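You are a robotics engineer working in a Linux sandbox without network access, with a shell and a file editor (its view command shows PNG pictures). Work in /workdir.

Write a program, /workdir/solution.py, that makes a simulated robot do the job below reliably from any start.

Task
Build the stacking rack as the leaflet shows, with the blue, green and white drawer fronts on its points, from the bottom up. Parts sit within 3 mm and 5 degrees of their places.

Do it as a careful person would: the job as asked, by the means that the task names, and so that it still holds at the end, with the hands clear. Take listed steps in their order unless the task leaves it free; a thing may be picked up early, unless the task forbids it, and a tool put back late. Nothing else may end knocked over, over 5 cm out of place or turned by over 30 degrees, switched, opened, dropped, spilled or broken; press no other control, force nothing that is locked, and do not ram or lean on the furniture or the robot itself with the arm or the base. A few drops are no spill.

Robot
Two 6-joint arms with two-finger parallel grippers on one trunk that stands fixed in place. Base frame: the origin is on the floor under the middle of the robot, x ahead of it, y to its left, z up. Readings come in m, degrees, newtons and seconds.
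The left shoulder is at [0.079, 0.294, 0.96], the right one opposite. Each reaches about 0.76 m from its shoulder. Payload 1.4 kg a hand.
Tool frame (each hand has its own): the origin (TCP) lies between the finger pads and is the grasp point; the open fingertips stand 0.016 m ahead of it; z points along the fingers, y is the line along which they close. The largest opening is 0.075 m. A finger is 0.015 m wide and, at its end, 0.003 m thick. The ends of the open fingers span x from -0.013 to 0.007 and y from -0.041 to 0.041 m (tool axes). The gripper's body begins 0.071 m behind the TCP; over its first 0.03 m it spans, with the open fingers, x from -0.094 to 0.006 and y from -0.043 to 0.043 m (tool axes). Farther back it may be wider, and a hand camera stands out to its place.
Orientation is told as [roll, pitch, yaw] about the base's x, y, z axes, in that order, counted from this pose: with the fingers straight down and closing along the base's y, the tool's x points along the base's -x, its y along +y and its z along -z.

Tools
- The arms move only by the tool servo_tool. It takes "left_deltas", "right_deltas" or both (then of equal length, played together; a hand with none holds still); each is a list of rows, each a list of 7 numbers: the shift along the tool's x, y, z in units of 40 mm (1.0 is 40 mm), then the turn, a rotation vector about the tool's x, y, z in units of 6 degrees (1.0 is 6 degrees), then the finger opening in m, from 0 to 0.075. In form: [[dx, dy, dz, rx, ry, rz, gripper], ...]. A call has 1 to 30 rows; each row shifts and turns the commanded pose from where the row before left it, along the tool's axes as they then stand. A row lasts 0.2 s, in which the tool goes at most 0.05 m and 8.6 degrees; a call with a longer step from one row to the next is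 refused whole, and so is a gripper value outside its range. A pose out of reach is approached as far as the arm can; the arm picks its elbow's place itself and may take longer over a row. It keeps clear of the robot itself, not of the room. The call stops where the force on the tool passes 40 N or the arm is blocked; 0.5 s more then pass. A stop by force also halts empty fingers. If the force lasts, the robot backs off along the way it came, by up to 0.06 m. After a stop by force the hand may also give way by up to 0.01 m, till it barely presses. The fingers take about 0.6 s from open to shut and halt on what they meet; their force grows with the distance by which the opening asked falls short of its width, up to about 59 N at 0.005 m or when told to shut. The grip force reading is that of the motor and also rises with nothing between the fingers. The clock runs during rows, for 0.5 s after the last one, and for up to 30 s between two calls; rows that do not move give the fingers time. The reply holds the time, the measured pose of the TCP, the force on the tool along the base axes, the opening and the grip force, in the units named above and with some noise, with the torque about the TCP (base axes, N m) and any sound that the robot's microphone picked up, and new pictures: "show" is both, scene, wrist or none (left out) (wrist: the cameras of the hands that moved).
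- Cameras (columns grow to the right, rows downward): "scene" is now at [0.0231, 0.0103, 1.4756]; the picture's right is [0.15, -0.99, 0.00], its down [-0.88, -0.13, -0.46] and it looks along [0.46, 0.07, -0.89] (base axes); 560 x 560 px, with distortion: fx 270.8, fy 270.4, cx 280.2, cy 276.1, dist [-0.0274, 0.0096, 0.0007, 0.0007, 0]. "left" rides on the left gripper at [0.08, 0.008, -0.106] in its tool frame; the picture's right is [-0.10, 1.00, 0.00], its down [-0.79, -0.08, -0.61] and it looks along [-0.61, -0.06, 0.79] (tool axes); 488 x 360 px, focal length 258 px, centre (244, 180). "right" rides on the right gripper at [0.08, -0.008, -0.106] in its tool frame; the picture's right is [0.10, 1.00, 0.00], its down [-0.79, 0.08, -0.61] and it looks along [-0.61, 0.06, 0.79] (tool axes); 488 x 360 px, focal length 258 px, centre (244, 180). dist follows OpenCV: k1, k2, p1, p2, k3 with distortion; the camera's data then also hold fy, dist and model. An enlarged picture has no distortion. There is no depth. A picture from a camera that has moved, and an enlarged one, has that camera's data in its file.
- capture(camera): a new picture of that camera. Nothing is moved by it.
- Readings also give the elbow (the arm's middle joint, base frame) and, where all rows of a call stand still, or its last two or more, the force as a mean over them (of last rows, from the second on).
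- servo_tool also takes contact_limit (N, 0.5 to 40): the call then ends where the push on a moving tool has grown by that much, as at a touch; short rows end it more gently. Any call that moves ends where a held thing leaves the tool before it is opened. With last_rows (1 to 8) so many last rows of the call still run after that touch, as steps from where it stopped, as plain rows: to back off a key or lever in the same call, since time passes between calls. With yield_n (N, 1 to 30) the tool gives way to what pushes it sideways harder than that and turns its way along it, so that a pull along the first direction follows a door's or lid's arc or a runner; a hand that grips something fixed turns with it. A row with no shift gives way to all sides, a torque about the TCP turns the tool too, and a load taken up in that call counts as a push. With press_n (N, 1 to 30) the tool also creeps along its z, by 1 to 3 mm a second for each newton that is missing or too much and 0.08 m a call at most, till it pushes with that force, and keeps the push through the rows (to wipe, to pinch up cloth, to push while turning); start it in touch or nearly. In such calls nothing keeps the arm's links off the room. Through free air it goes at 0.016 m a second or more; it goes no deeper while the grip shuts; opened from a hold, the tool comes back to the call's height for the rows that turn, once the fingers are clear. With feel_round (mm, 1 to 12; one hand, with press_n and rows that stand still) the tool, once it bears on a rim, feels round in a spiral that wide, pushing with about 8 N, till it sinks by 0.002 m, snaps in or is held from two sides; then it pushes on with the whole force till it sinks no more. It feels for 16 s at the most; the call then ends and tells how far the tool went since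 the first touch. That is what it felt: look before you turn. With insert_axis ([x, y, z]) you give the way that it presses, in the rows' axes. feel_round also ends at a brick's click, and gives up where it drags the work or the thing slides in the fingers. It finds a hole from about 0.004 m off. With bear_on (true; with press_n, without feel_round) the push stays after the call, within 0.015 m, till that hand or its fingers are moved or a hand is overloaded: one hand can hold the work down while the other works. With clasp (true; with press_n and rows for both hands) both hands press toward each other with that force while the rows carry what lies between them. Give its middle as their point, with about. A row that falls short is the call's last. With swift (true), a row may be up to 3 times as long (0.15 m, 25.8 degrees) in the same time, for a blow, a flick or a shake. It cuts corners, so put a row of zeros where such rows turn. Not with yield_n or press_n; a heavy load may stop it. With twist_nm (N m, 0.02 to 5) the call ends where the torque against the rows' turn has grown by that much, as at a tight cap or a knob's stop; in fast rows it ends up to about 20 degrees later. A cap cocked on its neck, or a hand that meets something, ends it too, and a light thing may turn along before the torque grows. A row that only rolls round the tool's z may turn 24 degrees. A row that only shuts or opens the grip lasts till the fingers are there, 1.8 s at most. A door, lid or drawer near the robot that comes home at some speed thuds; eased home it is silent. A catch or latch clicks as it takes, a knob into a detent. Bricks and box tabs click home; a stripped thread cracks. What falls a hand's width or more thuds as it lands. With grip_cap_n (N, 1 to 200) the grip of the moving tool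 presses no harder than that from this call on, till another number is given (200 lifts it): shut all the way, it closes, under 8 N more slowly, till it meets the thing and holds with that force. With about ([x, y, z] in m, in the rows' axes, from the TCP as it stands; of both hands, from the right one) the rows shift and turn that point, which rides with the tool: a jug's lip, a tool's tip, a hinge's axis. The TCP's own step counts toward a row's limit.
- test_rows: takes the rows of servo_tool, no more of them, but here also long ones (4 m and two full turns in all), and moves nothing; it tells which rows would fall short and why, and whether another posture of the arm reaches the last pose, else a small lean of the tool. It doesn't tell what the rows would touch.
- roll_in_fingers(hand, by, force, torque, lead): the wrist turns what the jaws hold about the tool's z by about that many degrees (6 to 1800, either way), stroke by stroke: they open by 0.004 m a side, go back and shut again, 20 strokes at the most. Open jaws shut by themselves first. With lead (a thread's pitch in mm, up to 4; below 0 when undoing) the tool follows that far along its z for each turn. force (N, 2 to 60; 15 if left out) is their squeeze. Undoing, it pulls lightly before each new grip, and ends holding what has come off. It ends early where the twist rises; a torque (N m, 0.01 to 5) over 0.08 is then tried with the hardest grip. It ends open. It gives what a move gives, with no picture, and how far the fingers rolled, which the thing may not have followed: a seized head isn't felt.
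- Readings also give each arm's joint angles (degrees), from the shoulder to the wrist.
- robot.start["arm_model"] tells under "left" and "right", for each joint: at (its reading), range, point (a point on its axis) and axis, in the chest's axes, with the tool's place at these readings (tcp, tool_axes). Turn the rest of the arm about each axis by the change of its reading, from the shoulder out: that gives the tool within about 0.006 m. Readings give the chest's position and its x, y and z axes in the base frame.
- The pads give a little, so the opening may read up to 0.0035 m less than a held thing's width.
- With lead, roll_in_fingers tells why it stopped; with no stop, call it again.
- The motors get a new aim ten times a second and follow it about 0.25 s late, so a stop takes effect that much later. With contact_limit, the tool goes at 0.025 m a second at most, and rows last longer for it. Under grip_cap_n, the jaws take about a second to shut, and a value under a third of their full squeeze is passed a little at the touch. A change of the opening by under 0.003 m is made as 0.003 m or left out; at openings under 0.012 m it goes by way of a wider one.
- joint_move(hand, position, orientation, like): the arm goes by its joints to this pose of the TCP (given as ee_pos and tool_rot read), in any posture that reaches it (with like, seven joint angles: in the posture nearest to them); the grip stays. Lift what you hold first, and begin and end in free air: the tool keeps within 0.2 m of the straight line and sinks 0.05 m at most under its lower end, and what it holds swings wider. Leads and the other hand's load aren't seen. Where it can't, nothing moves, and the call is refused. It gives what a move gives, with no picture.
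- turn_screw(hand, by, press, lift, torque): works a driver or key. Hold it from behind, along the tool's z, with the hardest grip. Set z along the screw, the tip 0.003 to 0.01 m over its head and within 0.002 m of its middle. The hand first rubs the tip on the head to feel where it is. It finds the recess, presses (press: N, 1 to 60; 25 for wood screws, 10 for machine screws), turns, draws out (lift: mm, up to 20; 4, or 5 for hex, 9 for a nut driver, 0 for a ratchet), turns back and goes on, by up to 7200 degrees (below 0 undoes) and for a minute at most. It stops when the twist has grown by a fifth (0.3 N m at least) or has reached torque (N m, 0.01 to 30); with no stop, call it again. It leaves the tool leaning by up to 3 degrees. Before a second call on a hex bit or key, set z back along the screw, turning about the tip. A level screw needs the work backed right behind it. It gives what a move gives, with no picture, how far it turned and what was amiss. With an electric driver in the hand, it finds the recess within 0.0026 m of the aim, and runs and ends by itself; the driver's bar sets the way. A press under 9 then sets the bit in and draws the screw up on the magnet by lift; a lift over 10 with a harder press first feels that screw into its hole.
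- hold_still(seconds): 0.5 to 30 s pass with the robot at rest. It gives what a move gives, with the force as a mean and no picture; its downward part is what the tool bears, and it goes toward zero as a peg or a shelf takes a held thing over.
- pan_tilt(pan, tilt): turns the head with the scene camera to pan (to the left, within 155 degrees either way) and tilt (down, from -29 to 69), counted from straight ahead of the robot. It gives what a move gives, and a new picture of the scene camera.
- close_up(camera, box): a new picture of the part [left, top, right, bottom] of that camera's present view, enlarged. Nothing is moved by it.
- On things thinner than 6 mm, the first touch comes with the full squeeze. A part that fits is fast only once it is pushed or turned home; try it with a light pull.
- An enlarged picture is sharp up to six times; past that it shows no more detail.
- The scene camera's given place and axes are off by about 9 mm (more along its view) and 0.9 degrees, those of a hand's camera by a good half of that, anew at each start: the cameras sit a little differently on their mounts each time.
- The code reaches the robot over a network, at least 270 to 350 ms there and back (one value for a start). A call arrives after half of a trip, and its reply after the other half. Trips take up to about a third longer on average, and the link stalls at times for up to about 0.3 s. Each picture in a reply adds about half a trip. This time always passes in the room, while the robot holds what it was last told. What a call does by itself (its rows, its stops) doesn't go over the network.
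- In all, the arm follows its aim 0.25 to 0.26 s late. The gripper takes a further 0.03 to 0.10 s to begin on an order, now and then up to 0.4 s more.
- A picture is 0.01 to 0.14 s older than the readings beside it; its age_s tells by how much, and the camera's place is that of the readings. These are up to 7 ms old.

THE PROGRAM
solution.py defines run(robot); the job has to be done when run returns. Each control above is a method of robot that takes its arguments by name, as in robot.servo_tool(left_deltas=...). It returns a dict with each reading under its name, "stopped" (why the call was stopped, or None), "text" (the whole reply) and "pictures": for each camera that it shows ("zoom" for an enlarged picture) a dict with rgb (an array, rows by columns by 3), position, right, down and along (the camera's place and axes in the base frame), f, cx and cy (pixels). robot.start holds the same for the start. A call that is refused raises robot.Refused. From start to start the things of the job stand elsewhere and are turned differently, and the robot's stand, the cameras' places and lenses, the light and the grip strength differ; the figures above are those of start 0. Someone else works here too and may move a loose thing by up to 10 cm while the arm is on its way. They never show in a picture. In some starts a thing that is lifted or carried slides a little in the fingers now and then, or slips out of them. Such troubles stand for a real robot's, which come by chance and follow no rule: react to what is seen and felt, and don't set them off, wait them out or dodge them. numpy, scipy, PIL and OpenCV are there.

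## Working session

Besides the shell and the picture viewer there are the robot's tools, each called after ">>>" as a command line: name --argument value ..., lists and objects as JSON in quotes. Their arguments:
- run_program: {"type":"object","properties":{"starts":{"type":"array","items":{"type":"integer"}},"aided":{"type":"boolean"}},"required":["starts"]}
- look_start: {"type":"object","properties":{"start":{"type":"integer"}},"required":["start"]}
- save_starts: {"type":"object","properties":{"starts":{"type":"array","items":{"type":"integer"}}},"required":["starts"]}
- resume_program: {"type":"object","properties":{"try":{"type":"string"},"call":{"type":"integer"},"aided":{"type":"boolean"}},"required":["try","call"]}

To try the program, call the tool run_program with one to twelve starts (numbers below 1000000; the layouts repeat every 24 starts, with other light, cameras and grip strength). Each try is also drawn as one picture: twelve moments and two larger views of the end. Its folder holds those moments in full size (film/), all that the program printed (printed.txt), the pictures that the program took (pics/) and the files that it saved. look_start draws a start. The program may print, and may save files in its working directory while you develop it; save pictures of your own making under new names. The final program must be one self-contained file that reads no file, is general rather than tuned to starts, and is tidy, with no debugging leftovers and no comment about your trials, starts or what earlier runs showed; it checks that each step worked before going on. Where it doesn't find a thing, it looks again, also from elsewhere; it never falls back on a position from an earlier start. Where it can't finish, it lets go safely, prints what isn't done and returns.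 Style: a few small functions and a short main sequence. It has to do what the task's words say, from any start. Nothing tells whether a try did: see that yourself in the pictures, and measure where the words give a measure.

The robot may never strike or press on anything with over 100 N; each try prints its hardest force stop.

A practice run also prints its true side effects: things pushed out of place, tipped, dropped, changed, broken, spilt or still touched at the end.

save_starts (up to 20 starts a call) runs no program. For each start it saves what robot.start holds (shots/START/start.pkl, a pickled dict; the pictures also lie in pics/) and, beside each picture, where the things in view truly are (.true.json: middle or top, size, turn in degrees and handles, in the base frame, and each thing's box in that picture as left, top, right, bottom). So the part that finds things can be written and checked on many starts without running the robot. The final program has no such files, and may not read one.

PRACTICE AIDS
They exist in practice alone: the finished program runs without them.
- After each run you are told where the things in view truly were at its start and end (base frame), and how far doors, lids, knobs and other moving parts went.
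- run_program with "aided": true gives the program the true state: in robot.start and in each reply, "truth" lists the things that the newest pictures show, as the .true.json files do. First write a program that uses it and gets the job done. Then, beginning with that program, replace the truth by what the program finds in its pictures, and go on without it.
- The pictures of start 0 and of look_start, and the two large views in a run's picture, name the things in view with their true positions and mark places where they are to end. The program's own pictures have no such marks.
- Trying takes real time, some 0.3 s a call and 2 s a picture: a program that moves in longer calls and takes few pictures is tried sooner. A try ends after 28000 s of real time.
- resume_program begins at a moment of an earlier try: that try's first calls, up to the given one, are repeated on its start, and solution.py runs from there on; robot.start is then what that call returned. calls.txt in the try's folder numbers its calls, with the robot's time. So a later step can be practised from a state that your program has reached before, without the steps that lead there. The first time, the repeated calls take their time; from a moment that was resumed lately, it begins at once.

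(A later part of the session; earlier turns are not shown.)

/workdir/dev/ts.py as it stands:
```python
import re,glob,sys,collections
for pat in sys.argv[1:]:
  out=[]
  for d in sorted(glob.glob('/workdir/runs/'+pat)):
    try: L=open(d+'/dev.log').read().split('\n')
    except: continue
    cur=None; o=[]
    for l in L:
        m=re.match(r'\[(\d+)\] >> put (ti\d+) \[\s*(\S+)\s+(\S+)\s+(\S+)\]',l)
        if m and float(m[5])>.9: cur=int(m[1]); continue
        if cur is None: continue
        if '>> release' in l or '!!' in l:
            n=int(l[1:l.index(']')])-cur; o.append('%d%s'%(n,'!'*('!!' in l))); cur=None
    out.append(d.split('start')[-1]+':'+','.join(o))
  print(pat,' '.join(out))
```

>>> run_program --starts '[36,37,38,39,40,41,290,292,294,296,298,345]' --aided true

```text
start 36: the program ran to its end; ended at 1292 s after 549 calls; force stops 0; side effects: none; picture: runs/040_start36/film.png
truly, at the start (base frame, m): rack base middle [0.563, 0.286, 0.764], turned -113.0 degrees; pointed rail middle [0.323, -0.028, 0.751], turned -8.0 degrees; pointed rail middle [0.394, -0.049, 0.751], turned -5.0 degrees; blue slab front middle [0.49, 0.604, 0.761], turned -94.0 degrees; rack post middle [0.295, -0.158, 0.785], turned -73.0 degrees; rack post middle [0.429, -0.163, 0.785], turned -88.0 degrees; rack post middle [0.601, -0.109, 0.785], turned -76.0 degrees; rack post middle [0.498, -0.132, 0.785], turned -120.0 degrees; pointed rail middle [0.448, 0.01, 0.751], turned 2.0 degrees; pointed rail middle [0.523, 0.003, 0.751], turned -19.0 degrees; green slab front middle [0.625, 0.603, 0.761], turned -96.0 degrees; rack post middle [0.37, -0.18, 0.785], turned -83.0 degrees; rack post middle [0.417, -0.213, 0.785], turned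 -83.0 degrees; rack post middle [0.496, -0.177, 0.785], turned -76.0 degrees; rack post middle [0.643, -0.236, 0.785], turned -67.0 degrees; pointed rail middle [0.671, 0.031, 0.751], turned -75.0 degrees
truly, at the end (base frame, m): rack base middle [0.493, 0.282, 0.764], turned -150.0 degrees; pointed rail middle [0.419, 0.24, 0.771], turned 29.0 degrees; blue slab front middle [0.492, 0.282, 0.803], turned -151.0 degrees; rack post middle [0.451, 0.184, 0.817], turned -90.0 degrees; rack post middle [0.451, 0.184, 0.891], turned -47.0 degrees; rack post middle [0.388, 0.296, 0.817], turned 13.0 degrees; pointed rail middle [0.42, 0.24, 0.845], turned 29.0 degrees; green slab front middle [0.494, 0.282, 0.877], turned -150.0 degrees; rack post middle [0.536, 0.379, 0.817], turned 67.0 degrees; rack post middle [0.599, 0.268, 0.891], turned -70.0 degrees; rack post middle [0.536, 0.379, 0.891], turned 43.0 degrees; rack post middle [0.388, 0.296, 0.891], turned 11.0 degrees; pointed rail middle [0.567, 0.324, 0.919], turned -151.0 degrees; pointed rail middle [0.419, 0.24, 0.919], turned 29.0 degrees; white slab front middle [0.493, 0.281, 0.951], turned -150.0 degrees; tie bar middle [0.462, 0.337, 0.926], turned 29.0 degrees
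[404] the right arm fell short: stopped in row 9 (right hand): the held thin
[549] The rack is built.

start 37: the program ran to its end; ended at 1210 s after 506 calls; force stops 0; side effects: none; picture: runs/040_start37/film.png
truly, at the start (base frame, m): rack base middle [0.509, 0.286, 0.764], turned -95.0 degrees; pointed rail middle [0.304, -0.015, 0.751], turned -8.0 degrees; pointed rail middle [0.439, 0.036, 0.751], turned -12.0 degrees; blue slab front middle [0.474, 0.578, 0.761], turned -90.0 degrees; rack post middle [0.311, -0.146, 0.785], turned -122.0 degrees; rack post middle [0.444, -0.08, 0.785], turned -89.0 degrees; rack post middle [0.456, -0.138, 0.785], turned -96.0 degrees; rack post middle [0.619, -0.141, 0.785], turned -58.0 degrees; pointed rail middle [0.681, -0.063, 0.751], turned 86.0 degrees; pointed rail middle [0.523, -0.01, 0.751], turned -5.0 degrees; green slab front middle [0.615, 0.605, 0.761], turned -81.0 degrees; rack post middle [0.352, -0.211, 0.785], turned -105.0 degrees; rack post middle [0.539, -0.156, 0.785], turned -106.0 degrees; rack post middle [0.438, -0.208, 0.785], turned -123.0 degrees; rack post middle [0.533, -0.21, 0.785], turned -109.0 degrees; pointed rail middle [0.754, 0.16, 0.751], turned -62.0 degrees
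truly, at the end (base frame, m): rack base middle [0.446, 0.264, 0.764], turned -70.0 degrees; pointed rail middle [0.476, 0.185, 0.771], turned 110.0 degrees; pointed rail middle [0.417, 0.344, 0.771], turned 110.0 degrees; blue slab front middle [0.447, 0.264, 0.803], turned -70.0 degrees; rack post middle [0.357, 0.322, 0.817], turned -27.0 degrees; rack post middle [0.357, 0.322, 0.891], turned -6.0 degrees; pointed rail middle [0.476, 0.184, 0.919], turned 110.0 degrees; pointed rail middle [0.476, 0.185, 0.845], turned 110.0 degrees; green slab front middle [0.447, 0.264, 0.877], turned -69.0 degrees; rack post middle [0.416, 0.163, 0.817], turned -161.0 degrees; rack post middle [0.477, 0.366, 0.891], turned -38.0 degrees; rack post middle [0.536, 0.206, 0.891], turned -57.0 degrees; rack post middle [0.416, 0.162, 0.891], turned -12.0 degrees; pointed rail middle [0.417, 0.345, 0.845], turned -70.0 degrees; pointed rail middle [0.418, 0.344, 0.919], turned 110.0 degrees; white slab front middle [0.447, 0.264, 0.951], turned -70.0 degrees
[506] The rack is built.

start 38: the program ran to its end; ended at 1379 s after 585 calls; force stops 0; side effects: none; picture: runs/040_start38/film.png
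truly, at the start (base frame, m): rack base middle [0.511, 0.251, 0.764], turned 168.0 degrees; pointed rail middle [0.285, -0.08, 0.751], turned 3.0 degrees; pointed rail middle [0.337, -0.078, 0.751], turned 3.0 degrees; blue slab front middle [0.429, 0.498, 0.761], turned -91.0 degrees; rack post middle [0.303, -0.197, 0.785], turned -72.0 degrees; rack post middle [0.363, -0.202, 0.785], turned -80.0 degrees; rack post middle [0.568, -0.18, 0.785], turned -66.0 degrees; rack post middle [0.478, -0.14, 0.785], turned -59.0 degrees; pointed rail middle [0.404, -0.064, 0.751], turned 0.0 degrees; pointed rail middle [0.482, 0.016, 0.751], turned 180.0 degrees; green slab front middle [0.575, 0.51, 0.761], turned -94.0 degrees; rack post middle [0.248, -0.286, 0.785], turned -80.0 degrees; rack post middle [0.429, -0.307, 0.785], turned -105.0 degrees; rack post middle [0.366, -0.255, 0.785], turned -102.0 degrees; rack post middle [0.517, -0.196, 0.785], turned -109.0 degrees; pointed rail middle [0.737, 0.116, 0.751], turned 133.0 degrees
truly, at the end (base frame, m): rack base middle [0.429, 0.238, 0.764], turned -157.0 degrees; pointed rail middle [0.507, 0.27, 0.771], turned 23.0 degrees; pointed rail middle [0.35, 0.205, 0.771], turned 22.0 degrees; blue slab front middle [0.428, 0.239, 0.803], turned -157.0 degrees; rack post middle [0.375, 0.146, 0.891], turned -42.0 degrees; rack post middle [0.375, 0.146, 0.817], turned 38.0 degrees; pointed rail middle [0.507, 0.27, 0.845], turned 22.0 degrees; pointed rail middle [0.35, 0.206, 0.845], turned -157.0 degrees; green slab front middle [0.428, 0.238, 0.877], turned -157.0 degrees; rack post middle [0.326, 0.264, 0.891], turned -81.0 degrees; rack post middle [0.532, 0.211, 0.891], turned -96.0 degrees; rack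 post middle [0.326, 0.264, 0.817], turned -11.0 degrees; pointed rail middle [0.35, 0.205, 0.919], turned 23.0 degrees; pointed rail middle [0.507, 0.27, 0.919], turned -157.0 degrees; white slab front middle [0.428, 0.238, 0.951], turned 23.0 degrees; tie bar middle [0.404, 0.297, 0.926], turned 22.0 degrees
[492] the tie does not sit right.
[585] The rack is built.

start 39: the program ran to its end; ended at 1632 s after 726 calls; force stops 0; side effects: none; picture: runs/040_start39/film.png
truly, at the start (base frame, m): rack base middle [0.481, 0.272, 0.764], turned 87.0 degrees; pointed rail middle [0.273, 0.048, 0.751], turned 0.0 degrees; pointed rail middle [0.378, 0.037, 0.751], turned 157.0 degrees; blue slab front middle [0.438, 0.597, 0.761], turned -87.0 degrees; rack post middle [0.272, -0.159, 0.785], turned -107.0 degrees; rack post middle [0.342, -0.115, 0.785], turned -87.0 degrees; rack post middle [0.503, -0.092, 0.785], turned -123.0 degrees; rack post middle [0.627, -0.097, 0.785], turned -96.0 degrees; pointed rail middle [0.335, -0.32, 0.751], turned 91.0 degrees; pointed rail middle [0.45, -0.01, 0.751], turned 0.0 degrees; green slab front middle [0.566, 0.621, 0.761], turned 82.0 degrees; rack post middle [0.418, -0.143, 0.785], turned -68.0 degrees; rack post middle [0.462, -0.259, 0.785], turned -77.0 degrees; rack post middle [0.395, -0.098, 0.785], turned -102.0 degrees; rack post middle [0.535, -0.232, 0.785], turned -61.0 degrees; pointed rail middle [0.499, 0.029, 0.751], turned 177.0 degrees
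truly, at the end (base frame, m): rack base middle [0.479, 0.322, 0.764], turned 68.0 degrees; pointed rail middle [0.512, 0.401, 0.771], turned 68.0 degrees; pointed rail middle [0.448, 0.243, 0.771], turned -112.0 degrees; blue slab front middle [0.479, 0.323, 0.803], turned -112.0 degrees; rack post middle [0.507, 0.219, 0.817], turned 14.0 degrees; rack post middle [0.571, 0.376, 0.891], turned -106.0 degrees; rack post middle [0.452, 0.425, 0.891], turned -116.0 degrees; pointed rail middle [0.447, 0.243, 0.919], turned 67.0 degrees; pointed rail middle [0.448, 0.243, 0.845], turned 68.0 degrees; green slab front middle [0.48, 0.322, 0.877], turned 68.0 degrees; rack post middle [0.388, 0.267, 0.817], turned -28.0 degrees; rack post middle [0.507, 0.219, 0.891], turned -42.0 degrees; rack post middle [0.453, 0.425, 0.817], turned -67.0 degrees; rack post middle [0.389, 0.268, 0.891], turned 25.0 degrees; pointed rail middle [0.512, 0.401, 0.845], turned -112.0 degrees; pointed rail middle [0.512, 0.401, 0.919], turned -112.0 degrees
[113] the left arm fell short: stopped in row 4 (left hand): the held thing 
[237] the rail is not where it was expected.
[368] the base is not where it was expected.
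[407] the post does not go home.
[726] The rack is built.

start 40: the program ran to its end; ended at 1257 s after 530 calls; force stops 0; side effects: none; picture: runs/040_start40/film.png
truly, at the start (base frame, m): rack base middle [0.496, 0.31, 0.764], turned -86.0 degrees; pointed rail middle [0.297, 0.127, 0.751], turned 179.0 degrees; pointed rail middle [0.503, 0.135, 0.751], turned -84.0 degrees; blue slab front middle [0.486, 0.608, 0.761], turned -89.0 degrees; rack post middle [0.33, -0.082, 0.785], turned -83.0 degrees; rack post middle [0.371, -0.091, 0.785], turned -90.0 degrees; rack post middle [0.436, -0.096, 0.785], turned -53.0 degrees; rack post middle [0.594, -0.099, 0.785], turned -110.0 degrees; pointed rail middle [0.422, 0.022, 0.751], turned 115.0 degrees; pointed rail middle [0.717, 0.1, 0.751], turned 38.0 degrees; green slab front middle [0.619, 0.612, 0.761], turned -96.0 degrees; rack post middle [0.365, -0.202, 0.785], turned -65.0 degrees; rack post middle [0.412, -0.14, 0.785], turned -80.0 degrees; rack post middle [0.539, -0.113, 0.785], turned -127.0 degrees; rack post middle [0.651, -0.122, 0.785], turned -90.0 degrees; pointed rail middle [0.475, -0.293, 0.751], turned 97.0 degrees
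truly, at the end (base frame, m): rack base middle [0.424, 0.3, 0.764], turned -122.0 degrees; pointed rail middle [0.469, 0.372, 0.845], turned -122.0 degrees; pointed rail middle [0.38, 0.228, 0.771], turned -122.0 degrees; blue slab front middle [0.424, 0.3, 0.803], turned -122.0 degrees; rack post middle [0.434, 0.194, 0.817], turned -60.0 degrees; rack post middle [0.415, 0.406, 0.817], turned 160.0 degrees; rack post middle [0.414, 0.406, 0.891], turned 19.0 degrees; pointed rail middle [0.469, 0.373, 0.771], turned 58.0 degrees; pointed rail middle [0.38, 0.227, 0.845], turned 58.0 degrees; green slab front middle [0.425, 0.301, 0.877], turned -122.0 degrees; rack post middle [0.523, 0.338, 0.891], turned -35.0 degrees; rack post middle [0.325, 0.261, 0.817], turned -65.0 degrees; rack post middle [0.434, 0.194, 0.891], turned -113.0 degrees; rack post middle [0.325, 0.261, 0.891], turned -30.0 degrees; pointed rail middle [0.38, 0.227, 0.919], turned 58.0 degrees; pointed rail middle [0.469, 0.373, 0.919], turned 58.0 degrees
[530] The rack is built.

start 41: the program ran to its end; ended at 1275 s after 536 calls; force stops 0; side effects: none; picture: runs/040_start41/film.png
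truly, at the start (base frame, m): rack base middle [0.556, 0.17, 0.764], turned 172.0 degrees; pointed rail middle [0.298, -0.217, 0.751], turned 166.0 degrees; pointed rail middle [0.367, -0.101, 0.751], turned 4.0 degrees; blue slab front middle [0.464, 0.514, 0.761], turned -90.0 degrees; rack post middle [0.369, -0.218, 0.785], turned -83.0 degrees; rack post middle [0.514, -0.202, 0.785], turned -53.0 degrees; rack post middle [0.43, -0.236, 0.785], turned -55.0 degrees; rack post middle [0.517, -0.256, 0.785], turned -87.0 degrees; pointed rail middle [0.463, -0.046, 0.751], turned -19.0 degrees; pointed rail middle [0.407, -0.381, 0.751], turned -96.0 degrees; green slab front middle [0.599, 0.475, 0.761], turned -96.0 degrees; rack post middle [0.371, -0.269, 0.785], turned -56.0 degrees; rack post middle [0.42, -0.288, 0.785], turned -91.0 degrees; rack post middle [0.573, -0.22, 0.785], turned -93.0 degrees; rack post middle [0.538, -0.295, 0.785], turned -80.0 degrees; pointed rail middle [0.591, -0.11, 0.751], turned 3.0 degrees
truly, at the end (base frame, m): rack base middle [0.466, 0.162, 0.764], turned -154.0 degrees; pointed rail middle [0.543, 0.199, 0.845], turned -153.0 degrees; blue slab front middle [0.466, 0.163, 0.803], turned -153.0 degrees; rack post middle [0.362, 0.181, 0.891], turned 16.0 degrees; pointed rail middle [0.39, 0.124, 0.771], turned 26.0 degrees; pointed rail middle [0.391, 0.124, 0.845], turned 26.0 degrees; green slab front middle [0.466, 0.162, 0.877], turned -154.0 degrees; rack post middle [0.571, 0.142, 0.891], turned -46.0 degrees; rack post middle [0.419, 0.067, 0.817], turned -79.0 degrees; rack post middle [0.362, 0.181, 0.817], turned 6.0 degrees; rack post middle [0.419, 0.067, 0.891], turned 68.0 degrees; pointed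 rail middle [0.543, 0.199, 0.919], turned 26.0 degrees; pointed rail middle [0.39, 0.123, 0.919], turned 26.0 degrees; white slab front middle [0.466, 0.161, 0.951], turned -154.0 degrees; tie bar middle [0.438, 0.219, 0.926], turned -154.0 degrees; tie bar middle [0.495, 0.104, 0.926], turned 27.0 degrees
[536] The rack is built.

start 290: the program ran to its end; ended at 1287 s after 549 calls; force stops 0; side effects: none; picture: runs/040_start290/film.png
truly, at the start (base frame, m): rack base middle [0.51, 0.265, 0.764], turned -91.0 degrees; pointed rail middle [0.337, -0.011, 0.751], turned -1.0 degrees; pointed rail middle [0.441, 0.049, 0.751], turned 12.0 degrees; blue slab front middle [0.473, 0.554, 0.761], turned -89.0 degrees; rack post middle [0.451, -0.068, 0.785], turned -108.0 degrees; rack post middle [0.376, -0.139, 0.785], turned -107.0 degrees; rack post middle [0.46, -0.132, 0.785], turned -86.0 degrees; rack post middle [0.602, -0.062, 0.785], turned -119.0 degrees; pointed rail middle [0.702, 0.044, 0.751], turned -6.0 degrees; pointed rail middle [0.503, 0.033, 0.751], turned 2.0 degrees; green slab front middle [0.624, 0.575, 0.761], turned -86.0 degrees; rack post middle [0.297, -0.127, 0.785], turned -103.0 degrees; rack post middle [0.426, -0.243, 0.785], turned -69.0 degrees; rack post middle [0.626, -0.135, 0.785], turned -101.0 degrees; rack post middle [0.536, -0.209, 0.785], turned -67.0 degrees; pointed rail middle [0.613, 0.054, 0.751], turned -1.0 degrees
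truly, at the end (base frame, m): rack base middle [0.478, 0.328, 0.764], turned -129.0 degrees; pointed rail middle [0.531, 0.394, 0.771], turned 51.0 degrees; pointed rail middle [0.425, 0.262, 0.771], turned 51.0 degrees; blue slab front middle [0.477, 0.328, 0.803], turned -129.0 degrees; rack post middle [0.481, 0.434, 0.817], turned 51.0 degrees; rack post middle [0.475, 0.222, 0.817], turned -85.0 degrees; rack post middle [0.375, 0.301, 0.817], turned 47.0 degrees; rack post middle [0.581, 0.354, 0.891], turned -125.0 degrees; pointed rail middle [0.425, 0.261, 0.919], turned 51.0 degrees; pointed rail middle [0.531, 0.394, 0.845], turned 51.0 degrees; green slab front middle [0.479, 0.329, 0.877], turned -129.0 degrees; rack post middle [0.481, 0.434, 0.891], turned 88.0 degrees; rack post middle [0.475, 0.222, 0.891], turned -65.0 degrees; rack post middle [0.375, 0.301, 0.891], turned 15.0 degrees; pointed rail middle [0.531, 0.394, 0.919], turned 51.0 degrees; pointed rail middle [0.425, 0.262, 0.845], turned 51.0 degrees
[47] the tie is not where it was expected.
[549] The rack is built.

start 292: the program ran to its end; ended at 1224 s after 544 calls; force stops 0; side effects: none; picture: runs/040_start292/film.png
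truly, at the start (base frame, m): rack base middle [0.57, 0.265, 0.764], turned 2.0 degrees; pointed rail middle [0.325, 0.021, 0.751], turned 6.0 degrees; pointed rail middle [0.396, 0.04, 0.751], turned 1.0 degrees; blue slab front middle [0.472, 0.659, 0.761], turned -87.0 degrees; rack post middle [0.339, -0.092, 0.785], turned -86.0 degrees; rack post middle [0.407, -0.104, 0.785], turned -94.0 degrees; rack post middle [0.544, 0.013, 0.785], turned -88.0 degrees; rack post middle [0.59, 0.026, 0.785], turned -115.0 degrees; pointed rail middle [0.452, -0.004, 0.751], turned -2.0 degrees; pointed rail middle [0.5, 0.018, 0.751], turned -2.0 degrees; green slab front middle [0.615, 0.64, 0.761], turned -74.0 degrees; rack post middle [0.363, -0.19, 0.785], turned -90.0 degrees; rack post middle [0.41, -0.195, 0.785], turned -115.0 degrees; rack post middle [0.537, -0.095, 0.785], turned -100.0 degrees; rack post middle [0.496, -0.166, 0.785], turned -94.0 degrees; pointed rail middle [0.739, 0.092, 0.751], turned -130.0 degrees
truly, at the end (base frame, m): rack base middle [0.49, 0.265, 0.764], turned 38.0 degrees; pointed rail middle [0.424, 0.212, 0.771], turned 38.0 degrees; blue slab front middle [0.49, 0.267, 0.803], turned -141.0 degrees; rack post middle [0.464, 0.162, 0.817], turned -142.0 degrees; rack post middle [0.597, 0.268, 0.891], turned -132.0 degrees; pointed rail middle [0.557, 0.317, 0.845], turned 39.0 degrees; pointed rail middle [0.424, 0.212, 0.845], turned 38.0 degrees; green slab front middle [0.491, 0.265, 0.877], turned -141.0 degrees; rack post middle [0.384, 0.262, 0.817], turned 22.0 degrees; rack post middle [0.517, 0.368, 0.891], turned 29.0 degrees; rack post middle [0.464, 0.162, 0.891], turned -107.0 degrees; rack post middle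 [0.384, 0.262, 0.891], turned 25.0 degrees; pointed rail middle [0.557, 0.318, 0.919], turned -141.0 degrees; pointed rail middle [0.424, 0.212, 0.919], turned -142.0 degrees; white slab front middle [0.491, 0.264, 0.951], turned -140.0 degrees; tie bar middle [0.451, 0.315, 0.926], turned -141.0 degrees
[544] The rack is built.

start 294: the program ran to its end; ended at 1775 s after 705 calls; force stops 0; side effects: none; picture: runs/040_start294/film.png
truly, at the start (base frame, m): rack base middle [0.547, 0.224, 0.764], turned -89.0 degrees; pointed rail middle [0.362, 0.011, 0.751], turned -9.0 degrees; pointed rail middle [0.397, -0.354, 0.751], turned 127.0 degrees; blue slab front middle [0.513, 0.502, 0.761], turned -90.0 degrees; rack post middle [0.366, -0.168, 0.785], turned -110.0 degrees; rack post middle [0.551, -0.073, 0.785], turned -117.0 degrees; rack post middle [0.629, -0.059, 0.785], turned -122.0 degrees; rack post middle [0.717, -0.099, 0.785], turned -56.0 degrees; pointed rail middle [0.456, -0.027, 0.751], turned 27.0 degrees; pointed rail middle [0.673, 0.19, 0.751], turned -174.0 degrees; green slab front middle [0.635, 0.485, 0.761], turned -82.0 degrees; rack post middle [0.341, -0.256, 0.785], turned -92.0 degrees; rack post middle [0.483, -0.254, 0.785], turned -104.0 degrees; rack post middle [0.536, -0.207, 0.785], turned -102.0 degrees; rack post middle [0.742, -0.221, 0.785], turned -80.0 degrees; pointed rail middle [0.639, 0.008, 0.751], turned -77.0 degrees
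truly, at the end (base frame, m): rack base middle [0.525, 0.175, 0.764], turned -60.0 degrees; pointed rail middle [0.483, 0.249, 0.771], turned 120.0 degrees; pointed rail middle [0.567, 0.101, 0.845], turned 120.0 degrees; blue slab front middle [0.525, 0.175, 0.803], turned -60.0 degrees; rack post middle [0.622, 0.133, 0.891], turned -68.0 degrees; rack post middle [0.427, 0.218, 0.891], turned 5.0 degrees; pointed rail middle [0.567, 0.101, 0.771], turned 120.0 degrees; pointed rail middle [0.568, 0.101, 0.919], turned -60.0 degrees; green slab front middle [0.525, 0.175, 0.877], turned -61.0 degrees; rack post middle [0.427, 0.217, 0.817], turned -138.0 degrees; rack post middle [0.512, 0.07, 0.891], turned 30.0 degrees; rack post middle [0.511, 0.07, 0.817], turned -88.0 degrees; rack post middle [0.538, 0.281, 0.891], turned 28.0 degrees; pointed rail middle [0.483, 0.249, 0.845], turned -60.0 degrees; pointed rail middle [0.483, 0.25, 0.919], turned -61.0 degrees; white slab front middle [0.524, 0.175, 0.951], turned -61.0 degrees
[540] the rail is not where it was expected.
[705] The rack is built.

start 296: the program ran to its end; ended at 1526 s after 648 calls; force stops 0; side effects: none; picture: runs/040_start296/film.png
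truly, at the start (base frame, m): rack base middle [0.738, 0.089, 0.764], turned -3.0 degrees; pointed rail middle [0.402, -0.417, 0.751], turned 78.0 degrees; pointed rail middle [0.387, -0.118, 0.751], turned 0.0 degrees; blue slab front middle [0.472, 0.465, 0.761], turned -90.0 degrees; rack post middle [0.333, -0.243, 0.785], turned -114.0 degrees; rack post middle [0.337, -0.162, 0.785], turned -97.0 degrees; rack post middle [0.439, -0.24, 0.785], turned -88.0 degrees; rack post middle [0.498, -0.203, 0.785], turned -71.0 degrees; pointed rail middle [0.487, -0.082, 0.751], turned 7.0 degrees; pointed rail middle [0.523, 0.143, 0.751], turned 173.0 degrees; green slab front middle [0.598, 0.482, 0.761], turned 100.0 degrees; rack post middle [0.373, -0.321, 0.785], turned -86.0 degrees; rack post middle [0.296, -0.289, 0.785], turned -90.0 degrees; rack post middle [0.539, -0.195, 0.785], turned -85.0 degrees; rack post middle [0.544, -0.351, 0.785], turned -76.0 degrees; pointed rail middle [0.785, -0.159, 0.751], turned 49.0 degrees
truly, at the end (base frame, m): rack base middle [0.551, 0.2, 0.764], turned -57.0 degrees; pointed rail middle [0.597, 0.129, 0.919], turned 123.0 degrees; pointed rail middle [0.598, 0.129, 0.845], turned 123.0 degrees; blue slab front middle [0.55, 0.2, 0.803], turned -56.0 degrees; rack post middle [0.544, 0.094, 0.817], turned -152.0 degrees; rack post middle [0.451, 0.236, 0.817], turned -124.0 degrees; rack post middle [0.651, 0.164, 0.891], turned -8.0 degrees; pointed rail middle [0.598, 0.129, 0.771], turned 124.0 degrees; pointed rail middle [0.504, 0.271, 0.771], turned -57.0 degrees; green slab front middle [0.551, 0.199, 0.877], turned 123.0 degrees; rack post middle [0.451, 0.236, 0.891], turned -95.0 degrees; rack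 post middle [0.557, 0.307, 0.891], turned -2.0 degrees; rack post middle [0.544, 0.094, 0.891], turned -12.0 degrees; pointed rail middle [0.504, 0.272, 0.919], turned 123.0 degrees; pointed rail middle [0.504, 0.271, 0.845], turned 123.0 degrees; white slab front middle [0.55, 0.2, 0.951], turned -57.0 degrees
[46] the base is not where it was expected.
[648] The rack is built.

start 298: the program ran to its end; ended at 1695 s after 676 calls; force stops 1, the hardest at 40 N; side effects: none; picture: runs/040_start298/film.png
truly, at the start (base frame, m): rack base middle [0.508, 0.174, 0.764], turned -85.0 degrees; pointed rail middle [0.307, -0.048, 0.751], turned 179.0 degrees; pointed rail middle [0.484, -0.426, 0.751], turned -102.0 degrees; blue slab front middle [0.477, 0.497, 0.761], turned -87.0 degrees; rack post middle [0.322, -0.236, 0.785], turned -106.0 degrees; rack post middle [0.393, -0.145, 0.785], turned -54.0 degrees; rack post middle [0.57, -0.193, 0.785], turned -92.0 degrees; rack post middle [0.491, -0.236, 0.785], turned -102.0 degrees; pointed rail middle [0.442, -0.11, 0.751], turned 0.0 degrees; pointed rail middle [0.777, -0.149, 0.751], turned -158.0 degrees; green slab front middle [0.595, 0.493, 0.761], turned -90.0 degrees; rack post middle [0.324, -0.294, 0.785], turned -84.0 degrees; rack post middle [0.517, -0.189, 0.785], turned -73.0 degrees; rack post middle [0.436, -0.268, 0.785], turned -88.0 degrees; rack post middle [0.628, -0.205, 0.785], turned -103.0 degrees; pointed rail middle [0.534, -0.057, 0.751], turned -150.0 degrees
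truly, at the end (base frame, m): rack base middle [0.463, 0.16, 0.764], turned -63.0 degrees; pointed rail middle [0.502, 0.085, 0.771], turned -63.0 degrees; pointed rail middle [0.425, 0.236, 0.845], turned -63.0 degrees; blue slab front middle [0.462, 0.161, 0.803], turned -63.0 degrees; rack post middle [0.445, 0.056, 0.891], turned -76.0 degrees; rack post middle [0.368, 0.207, 0.817], turned -124.0 degrees; pointed rail middle [0.502, 0.085, 0.845], turned -63.0 degrees; pointed rail middle [0.502, 0.085, 0.919], turned -63.0 degrees; green slab front middle [0.464, 0.16, 0.877], turned -63.0 degrees; rack post middle [0.482, 0.266, 0.891], turned 35.0 degrees; rack post middle [0.559, 0.114, 0.891], turned -80.0 degrees; rack post middle [0.445, 0.056, 0.817], turned -16.0 degrees; rack post middle [0.368, 0.207, 0.891], turned -29.0 degrees; pointed rail middle [0.425, 0.236, 0.771], turned -63.0 degrees; pointed rail middle [0.425, 0.237, 0.919], turned -63.0 degrees; white slab front middle [0.463, 0.16, 0.951], turned -63.0 degrees
[421] the fingers missed the rail.
[495] the right arm fell short: stopped in row 10 (right hand): the force on
[511] the fingers cannot be brought to the rail.
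[676] The rack is built.

start 345: the program ran to its end; ended at 1495 s after 608 calls; force stops 0; side effects: none; picture: runs/040_start345/film.png
truly, at the start (base frame, m): rack base middle [0.519, 0.113, 0.764], turned -81.0 degrees; pointed rail middle [0.3, -0.081, 0.751], turned 3.0 degrees; pointed rail middle [0.365, -0.046, 0.751], turned 8.0 degrees; blue slab front middle [0.465, 0.417, 0.761], turned -91.0 degrees; rack post middle [0.371, -0.256, 0.785], turned -119.0 degrees; rack post middle [0.415, -0.236, 0.785], turned -79.0 degrees; rack post middle [0.5, -0.143, 0.785], turned -86.0 degrees; rack post middle [0.63, -0.194, 0.785], turned -80.0 degrees; pointed rail middle [0.43, -0.117, 0.751], turned -4.0 degrees; pointed rail middle [0.759, 0.069, 0.751], turned 142.0 degrees; green slab front middle [0.614, 0.417, 0.761], turned -106.0 degrees; rack post middle [0.317, -0.244, 0.785], turned -127.0 degrees; rack post middle [0.469, -0.23, 0.785], turned -114.0 degrees; rack post middle [0.543, -0.226, 0.785], turned -74.0 degrees; rack post middle [0.513, -0.291, 0.785], turned -91.0 degrees; pointed rail middle [0.63, -0.096, 0.751], turned 89.0 degrees
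truly, at the end (base frame, m): rack base middle [0.502, 0.106, 0.764], turned -70.0 degrees; pointed rail middle [0.531, 0.026, 0.771], turned 110.0 degrees; pointed rail middle [0.473, 0.187, 0.771], turned 110.0 degrees; blue slab front middle [0.501, 0.106, 0.803], turned -70.0 degrees; rack post middle [0.59, 0.048, 0.891], turned -57.0 degrees; rack post middle [0.47, 0.005, 0.891], turned -14.0 degrees; rack post middle [0.413, 0.166, 0.891], turned -13.0 degrees; pointed rail middle [0.473, 0.187, 0.845], turned 110.0 degrees; pointed rail middle [0.473, 0.188, 0.919], turned -70.0 degrees; green slab front middle [0.503, 0.107, 0.877], turned -70.0 degrees; rack post middle [0.47, 0.005, 0.817], turned -106.0 degrees; rack post middle [0.533, 0.209, 0.891], turned -4.0 degrees; rack post middle [0.413, 0.165, 0.817], turned -84.0 degrees; pointed rail middle [0.53, 0.026, 0.845], turned 110.0 degrees; pointed rail middle [0.53, 0.027, 0.919], turned 110.0 degrees; white slab front middle [0.501, 0.108, 0.951], turned -70.0 degrees
[608] The rack is built.
```

```bash
cd /workdir/dev; python3 fin.py '040*'; python3 ts.py '040*'; python3 st.py '040*' | tail -8;  ./sm.sh '040_start39' | sed 's/ true \[[^]]*\]//g; s/  */ /g' | cut -c1-2200; ./sm.sh '040_start29[48]' | sed 's/\[[0-9]*\][LR]:po[0-9]* >\.*//g; s/ true \[[^]]*\]//g; s/  */ /g' | cut -c1-2000
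```

```text
040* 290:6,5 292:6,4 294:7,10 296:18,6 298:9,5 345:22,5 36:6,6 37:4,4 38:5,8 39:9,5 40:7,5 41:7,10
(34, True) 6 {1: 6}
(42, True) 11 {1: 9, 2: 2}
(48, True) 16 {1: 13, 2: 2, 3: 1}
040:296 288 ('left', 'ra11', 0, 42, -6.0) 0.83 2 True [ 1.2 -0.6 -0.2  0.1 -0.4]
040:296 315 ('left', 'ra7', 0, 48, -53.0) 0.83 2 True [ 0.8 -1.3 -8.3 -0.5  6. ]
040:296 449 ('right', 'ra6', 1, 48, -66.0) 0.91 2 True [-0.5 -1.   0.8 -0.1 -0.2]
040:345 207 ('right', 'ra9', 0, 42, -6.0) 0.83 2 True [-0.1 -0.4  0.2 -0.4 -0.3]
/040:40 371 ('left', 'ra9', 1, 48, -8.0) 0.91 3 True [ 2.7  0.4  0.5  0.2 -0.4]
=== 040_start39
[30]DRAG [ 0. 0.05 -0. ] -19 [30]L:ba0 S <ra6 0.93/75 table [ 0.34 -0.33 0.74] tilt 0> [63]L:ra11 >......... [80]L:ra10 >.......... S [104]L:bl1 > [112]STOP/SOUND stopped in ro..held thing left the tool; the commanded pose [113]!! left arm fell short: stopped in row 4 (left hand): held thing left tool; commanded pose S <bl1 0.98/70 table [0.45 0.58 0.74] tilt 0> [122]L:bl1 >... S {bl1 [-3.3 -0.1]} [144]L:bl1 >... S {bl1 [0.3 0.8]} [165]L:po13 >.... [181]L:po12 >... [196]L:po18 >.... [211]L:po14 >.... S {bl1 [0.1 1.2]} [234]L:ra8 [237]!! rail is not where it was expected. S <ra8 0.86/56 table [0.55 0.04 0.74] tilt 0> [246]L:ra8 >......... [263]L:ra9 >........ S {bl1 [0. 1.1]} [285]L:gr2 >.... S {gr2 [-0.2 1.3]} [308]L:po17 >... [323]L:po15 >... [337]L:po19 >..... [356]R:po16 > [368]!! base is not where it was expected. >................... [407]!! post does not go home. >................... [446]!! post does not go home. >............... S <ra7 0.91/68 table [0.65 0.04 0.74] tilt 0> S {gr2 [-0.5 1.8]} [494]L:gr2 >.... S {gr2 [1.9 -1.8]} [516]L:gr2 >.... [532]L:po16 >... S {gr2 [0. -0.4]} [554]L:ra7 >......... [573]R:ra6 >.. [591]L:ra6 >........ S {gr2 [-0.4 -0.4]} [616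]L:wh3 >.... S {wh3 [-0.2 0.4]} [639]L:ti5 >........ S {wh3 [-0.5 2. ]} [667]L:wh3 >.... [683]R:ti4 >.. [701]L:ti4 >........ S {wh3 [1.1 -0.3]} [726]!! The rack is built. END calls 726 cpu 79
=== 040_start294
[30]L:ti4 >.. [46]DRAG [-0.02 -0.05 -0. ] 27 [46]L:ba0 S [79]L:ra10 >........... [100]L:ra11 >............ S [127]L:bl1 >........ S {bl1 [0.1 0.1]} S {bl1 [0.2 0.2]} [240]R:ra6 >........ [257]L:ra8 >.......... S {bl1 [0.2 0.6]} [284]L:gr2 >.... S {gr2 [-0.5 0.4]} S <po15 0.83/27 table [ 0.67 -0.03 0.75] tilt 90> {gr2 [-0.4 0.5]} [407]R:po15s >.. S <po15 0.80/16 table [ 0.65 -0.11 0.75] tilt 90> S <po15 0.81/25 table [ 0.48 -0.08 0.74] tilt 0> S {gr2 [-0.6 0.3]} [482]L:ra7s >.. [499]L:ra7 >......... [518]R:ra9 >.. [536]L:ra9 [540]!! rail is not where it was expected. S <ra9 0.95/49 lean [ 0.52 -0.12 0.76] tilt 168>.. [549]R:ra9 >.. S <ra9 0.90/66 table [ 0.58 -0.22 0.74] tilt 0> [574]R:ra9 >.. [591]L:ra9 >........ S {gr2 [-0.6 0.6]} [614]L:wh3 >.... S {wh3 [-0.3 -0.5] } [637]L:ti4 >......... [655]L:ti5 >............ S {wh3 [-1.5 -2.1] } [683]L:wh3 >.... S {wh3 [-0.2 0.5] } [705]!! The rack is built. END calls 705 cpu 97
=== 040_start298
[30]L:ti4 >.. [44]DRAG [-0.05 -0.01 -0. ] 19 [44]L:ba0 S [77]L:ra10 >.......... [96]L:ra7 >......... S [119]L:bl1 >... S {bl1 [0.2 1.3]} S {bl1 [0.1 1.9]} [182]L:bl1 >... S {bl1 [1.3 1.5]} [236]R:ra9 >......... [254]R:ra6 >......... S {bl1 [1.3 1.6]} [279]L:gr2 >..... S {gr2 [-1. 0.2]} S {gr2 [-1.1 0. ]} [382]R:ti5 [391]TOW RA8 [0.03 0. ] [-0.16 -0.04 -0. ] >... >.. S <ra8 0.94/73 table [ 0.71 -0.17 0.74] tilt 0> [413]R:ra8s [421]!! fingers missed rail. S <ra8 0.93/44 table [ 0.73 -0.17 0.74] tilt 0> [430]R:ra8s >........... [449]R:ti5 [456]TOW RA11 [-0.03 -0. ] [-0.08 -0.05 -0. ] >.. >.. S [477]== seek done 15 <ra11 0.81/18 lean [0.67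 0.1 0.74] tilt 2>.. [490]R:ra11 [494]STOP/SOUND stopped in ro..e force on the tool passed its limit at 40 N [495]!! right arm fell short: stopped in row 10 (right hand): force on tool passed its limit at S.. [504]R:ra11 [511]!! fingers cannot be brought to rail. S.. [520]R:ra11 [527]!! fingers cannot be brought to rail. S.. [536]R:ra11 [543]!! fingers cannot be brought to rail. S.. [552]R:ra11 >......... S {gr2 [-1.1 0.2]} [581]L:wh3 >.... S {wh3 [0.8 -1.2] } [603]L:ti5 >.......... S {wh3 [1.3 1. ] } [631]L:ti4 >........ S {wh3 [1.2 -1.8] } [654]L:wh3 >.... S {wh3 [0.1 -0.1] } [676]!! The rack is built. END calls 676 cpu 95
```

View /workdir/v/a.png

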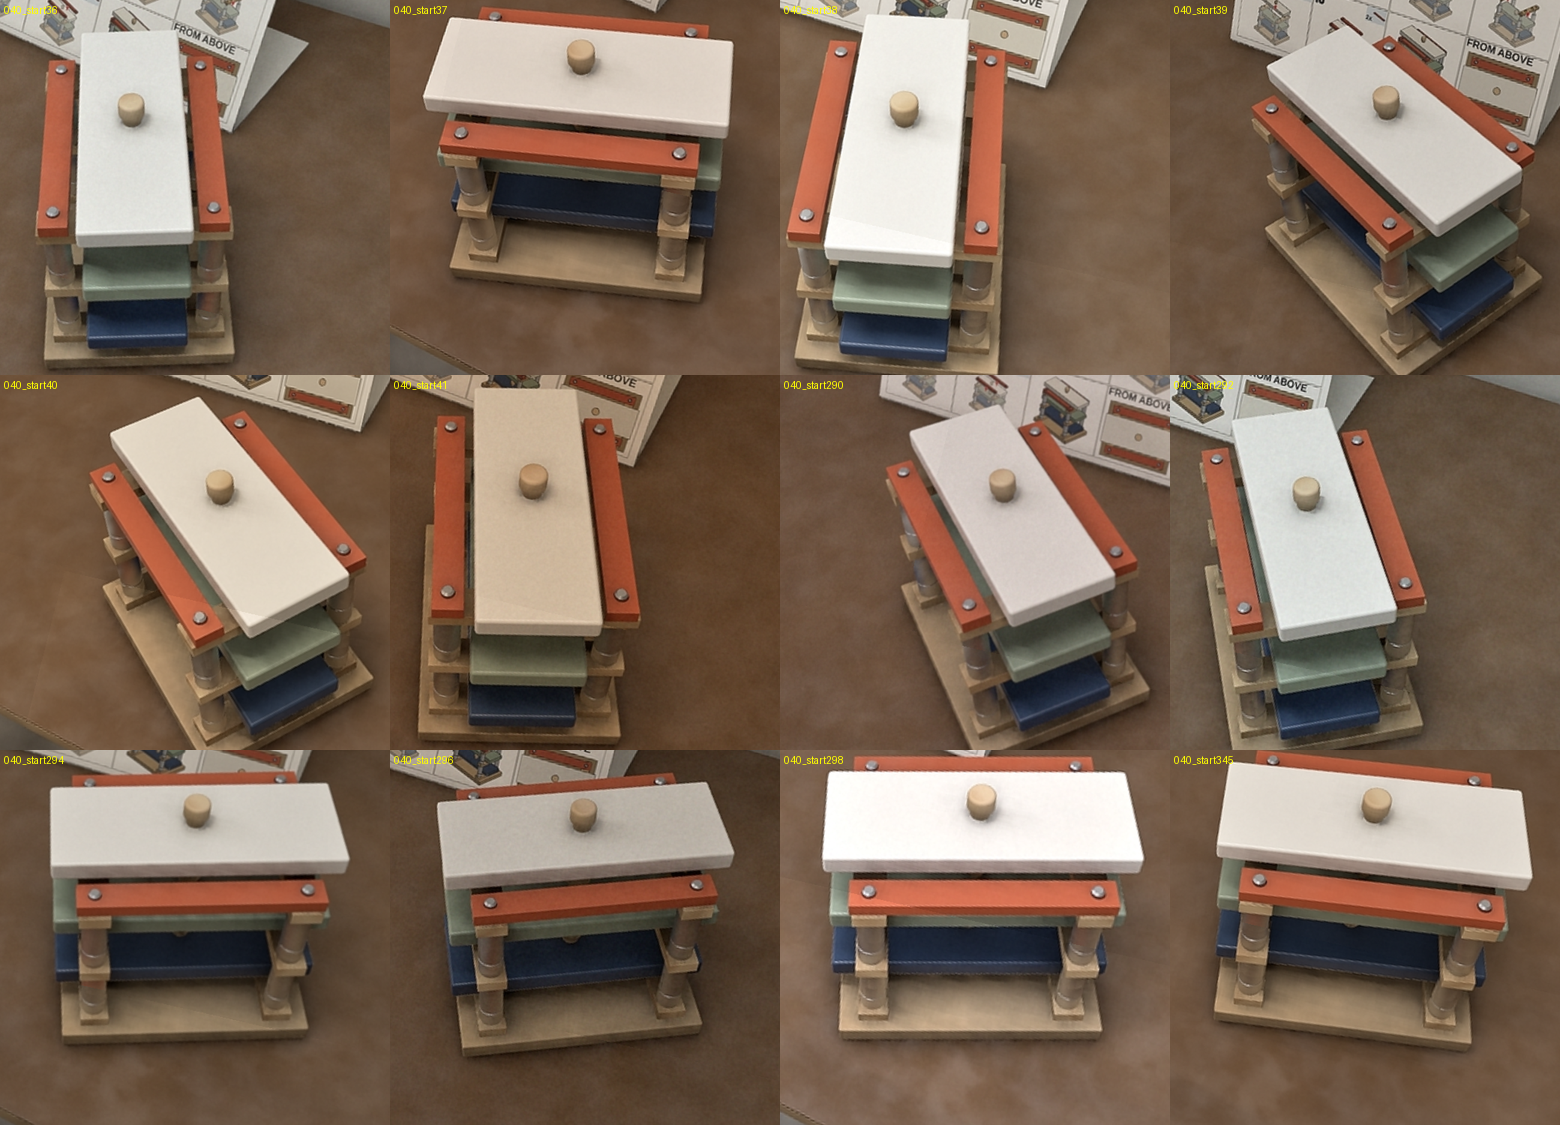

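```bash
cd /workdir; ls; wc -l src/*.py; diff -r src src_040 && echo same; ls dev
```

```text
dev
lay
pics
runs
shots
solution.py
src
src_017
src_019
src_021
src_023
src_027
src_028
src_029
src_033
src_038
src_040
start0
v
   141 src/a_geometry.py
   103 src/b_shapes.py
   149 src/c_filter.py
   126 src/d_vision.py
   143 src/e_world.py
   265 src/f_survey.py
   244 src/g_arm.py
   276 src/h_plan.py
   258 src/i_hands.py
   497 src/j_job.py
  2202 total
same
aims.py
an1.py
an10.py
an11.py
an12.py
an13.py
an14.py
an15.py
an16.py
an17.py
an2.py
an3.py
an4.py
an5.py
an6.py
an7.py
an8.py
an9.py
base_exp.py
build.py
cal1.py
cal2.py
cal3.py
cal4.py
calls.py
cl.py
cm.py
dbgroute.py
dims.py
dims2.py
drop.py
e1.py
e10.py
e2.py
e3.py
e4.py
e5.py
e6.py
e7.py
e8.py
e9.py
e_tmp.py
ed.py
exp.py
fake.py
fin.py
fit0.py
fric.py
fs.py
full.py
heads.py
hole.py
hooks.py
jt.py
kin.py
kn.py
layout.pkl
lg.sh
lib.py
lint.py
maps.npz
meas.py
meas2.py
mf.sh
mont.py
off.py
ol.py
ol0.py
ortho.py
pl.py
plot.py
pre.py
reach.py
relayout.py
replay.py
res.py
rs.py
rv.py
show.py
sim.py
sites.py
six.py
six2.py
six3.py
sm.sh
st.py
stiff.py
t1.py
t2.py
t3.py
t4.py
t5.py
t6.py
t7.py
t8.py
tb.py
tb2.py
tb3.py
tee.py
tie1.py
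tip.py
tk
tq.py
tq2.py
tq3.py
tr.py
ts.py
vc.sh
vec.py
vv.sh
x1.py
x2.py
x3.py
x4.py
x5.py
x6.py
x7.py
x8.py
x9.py
```

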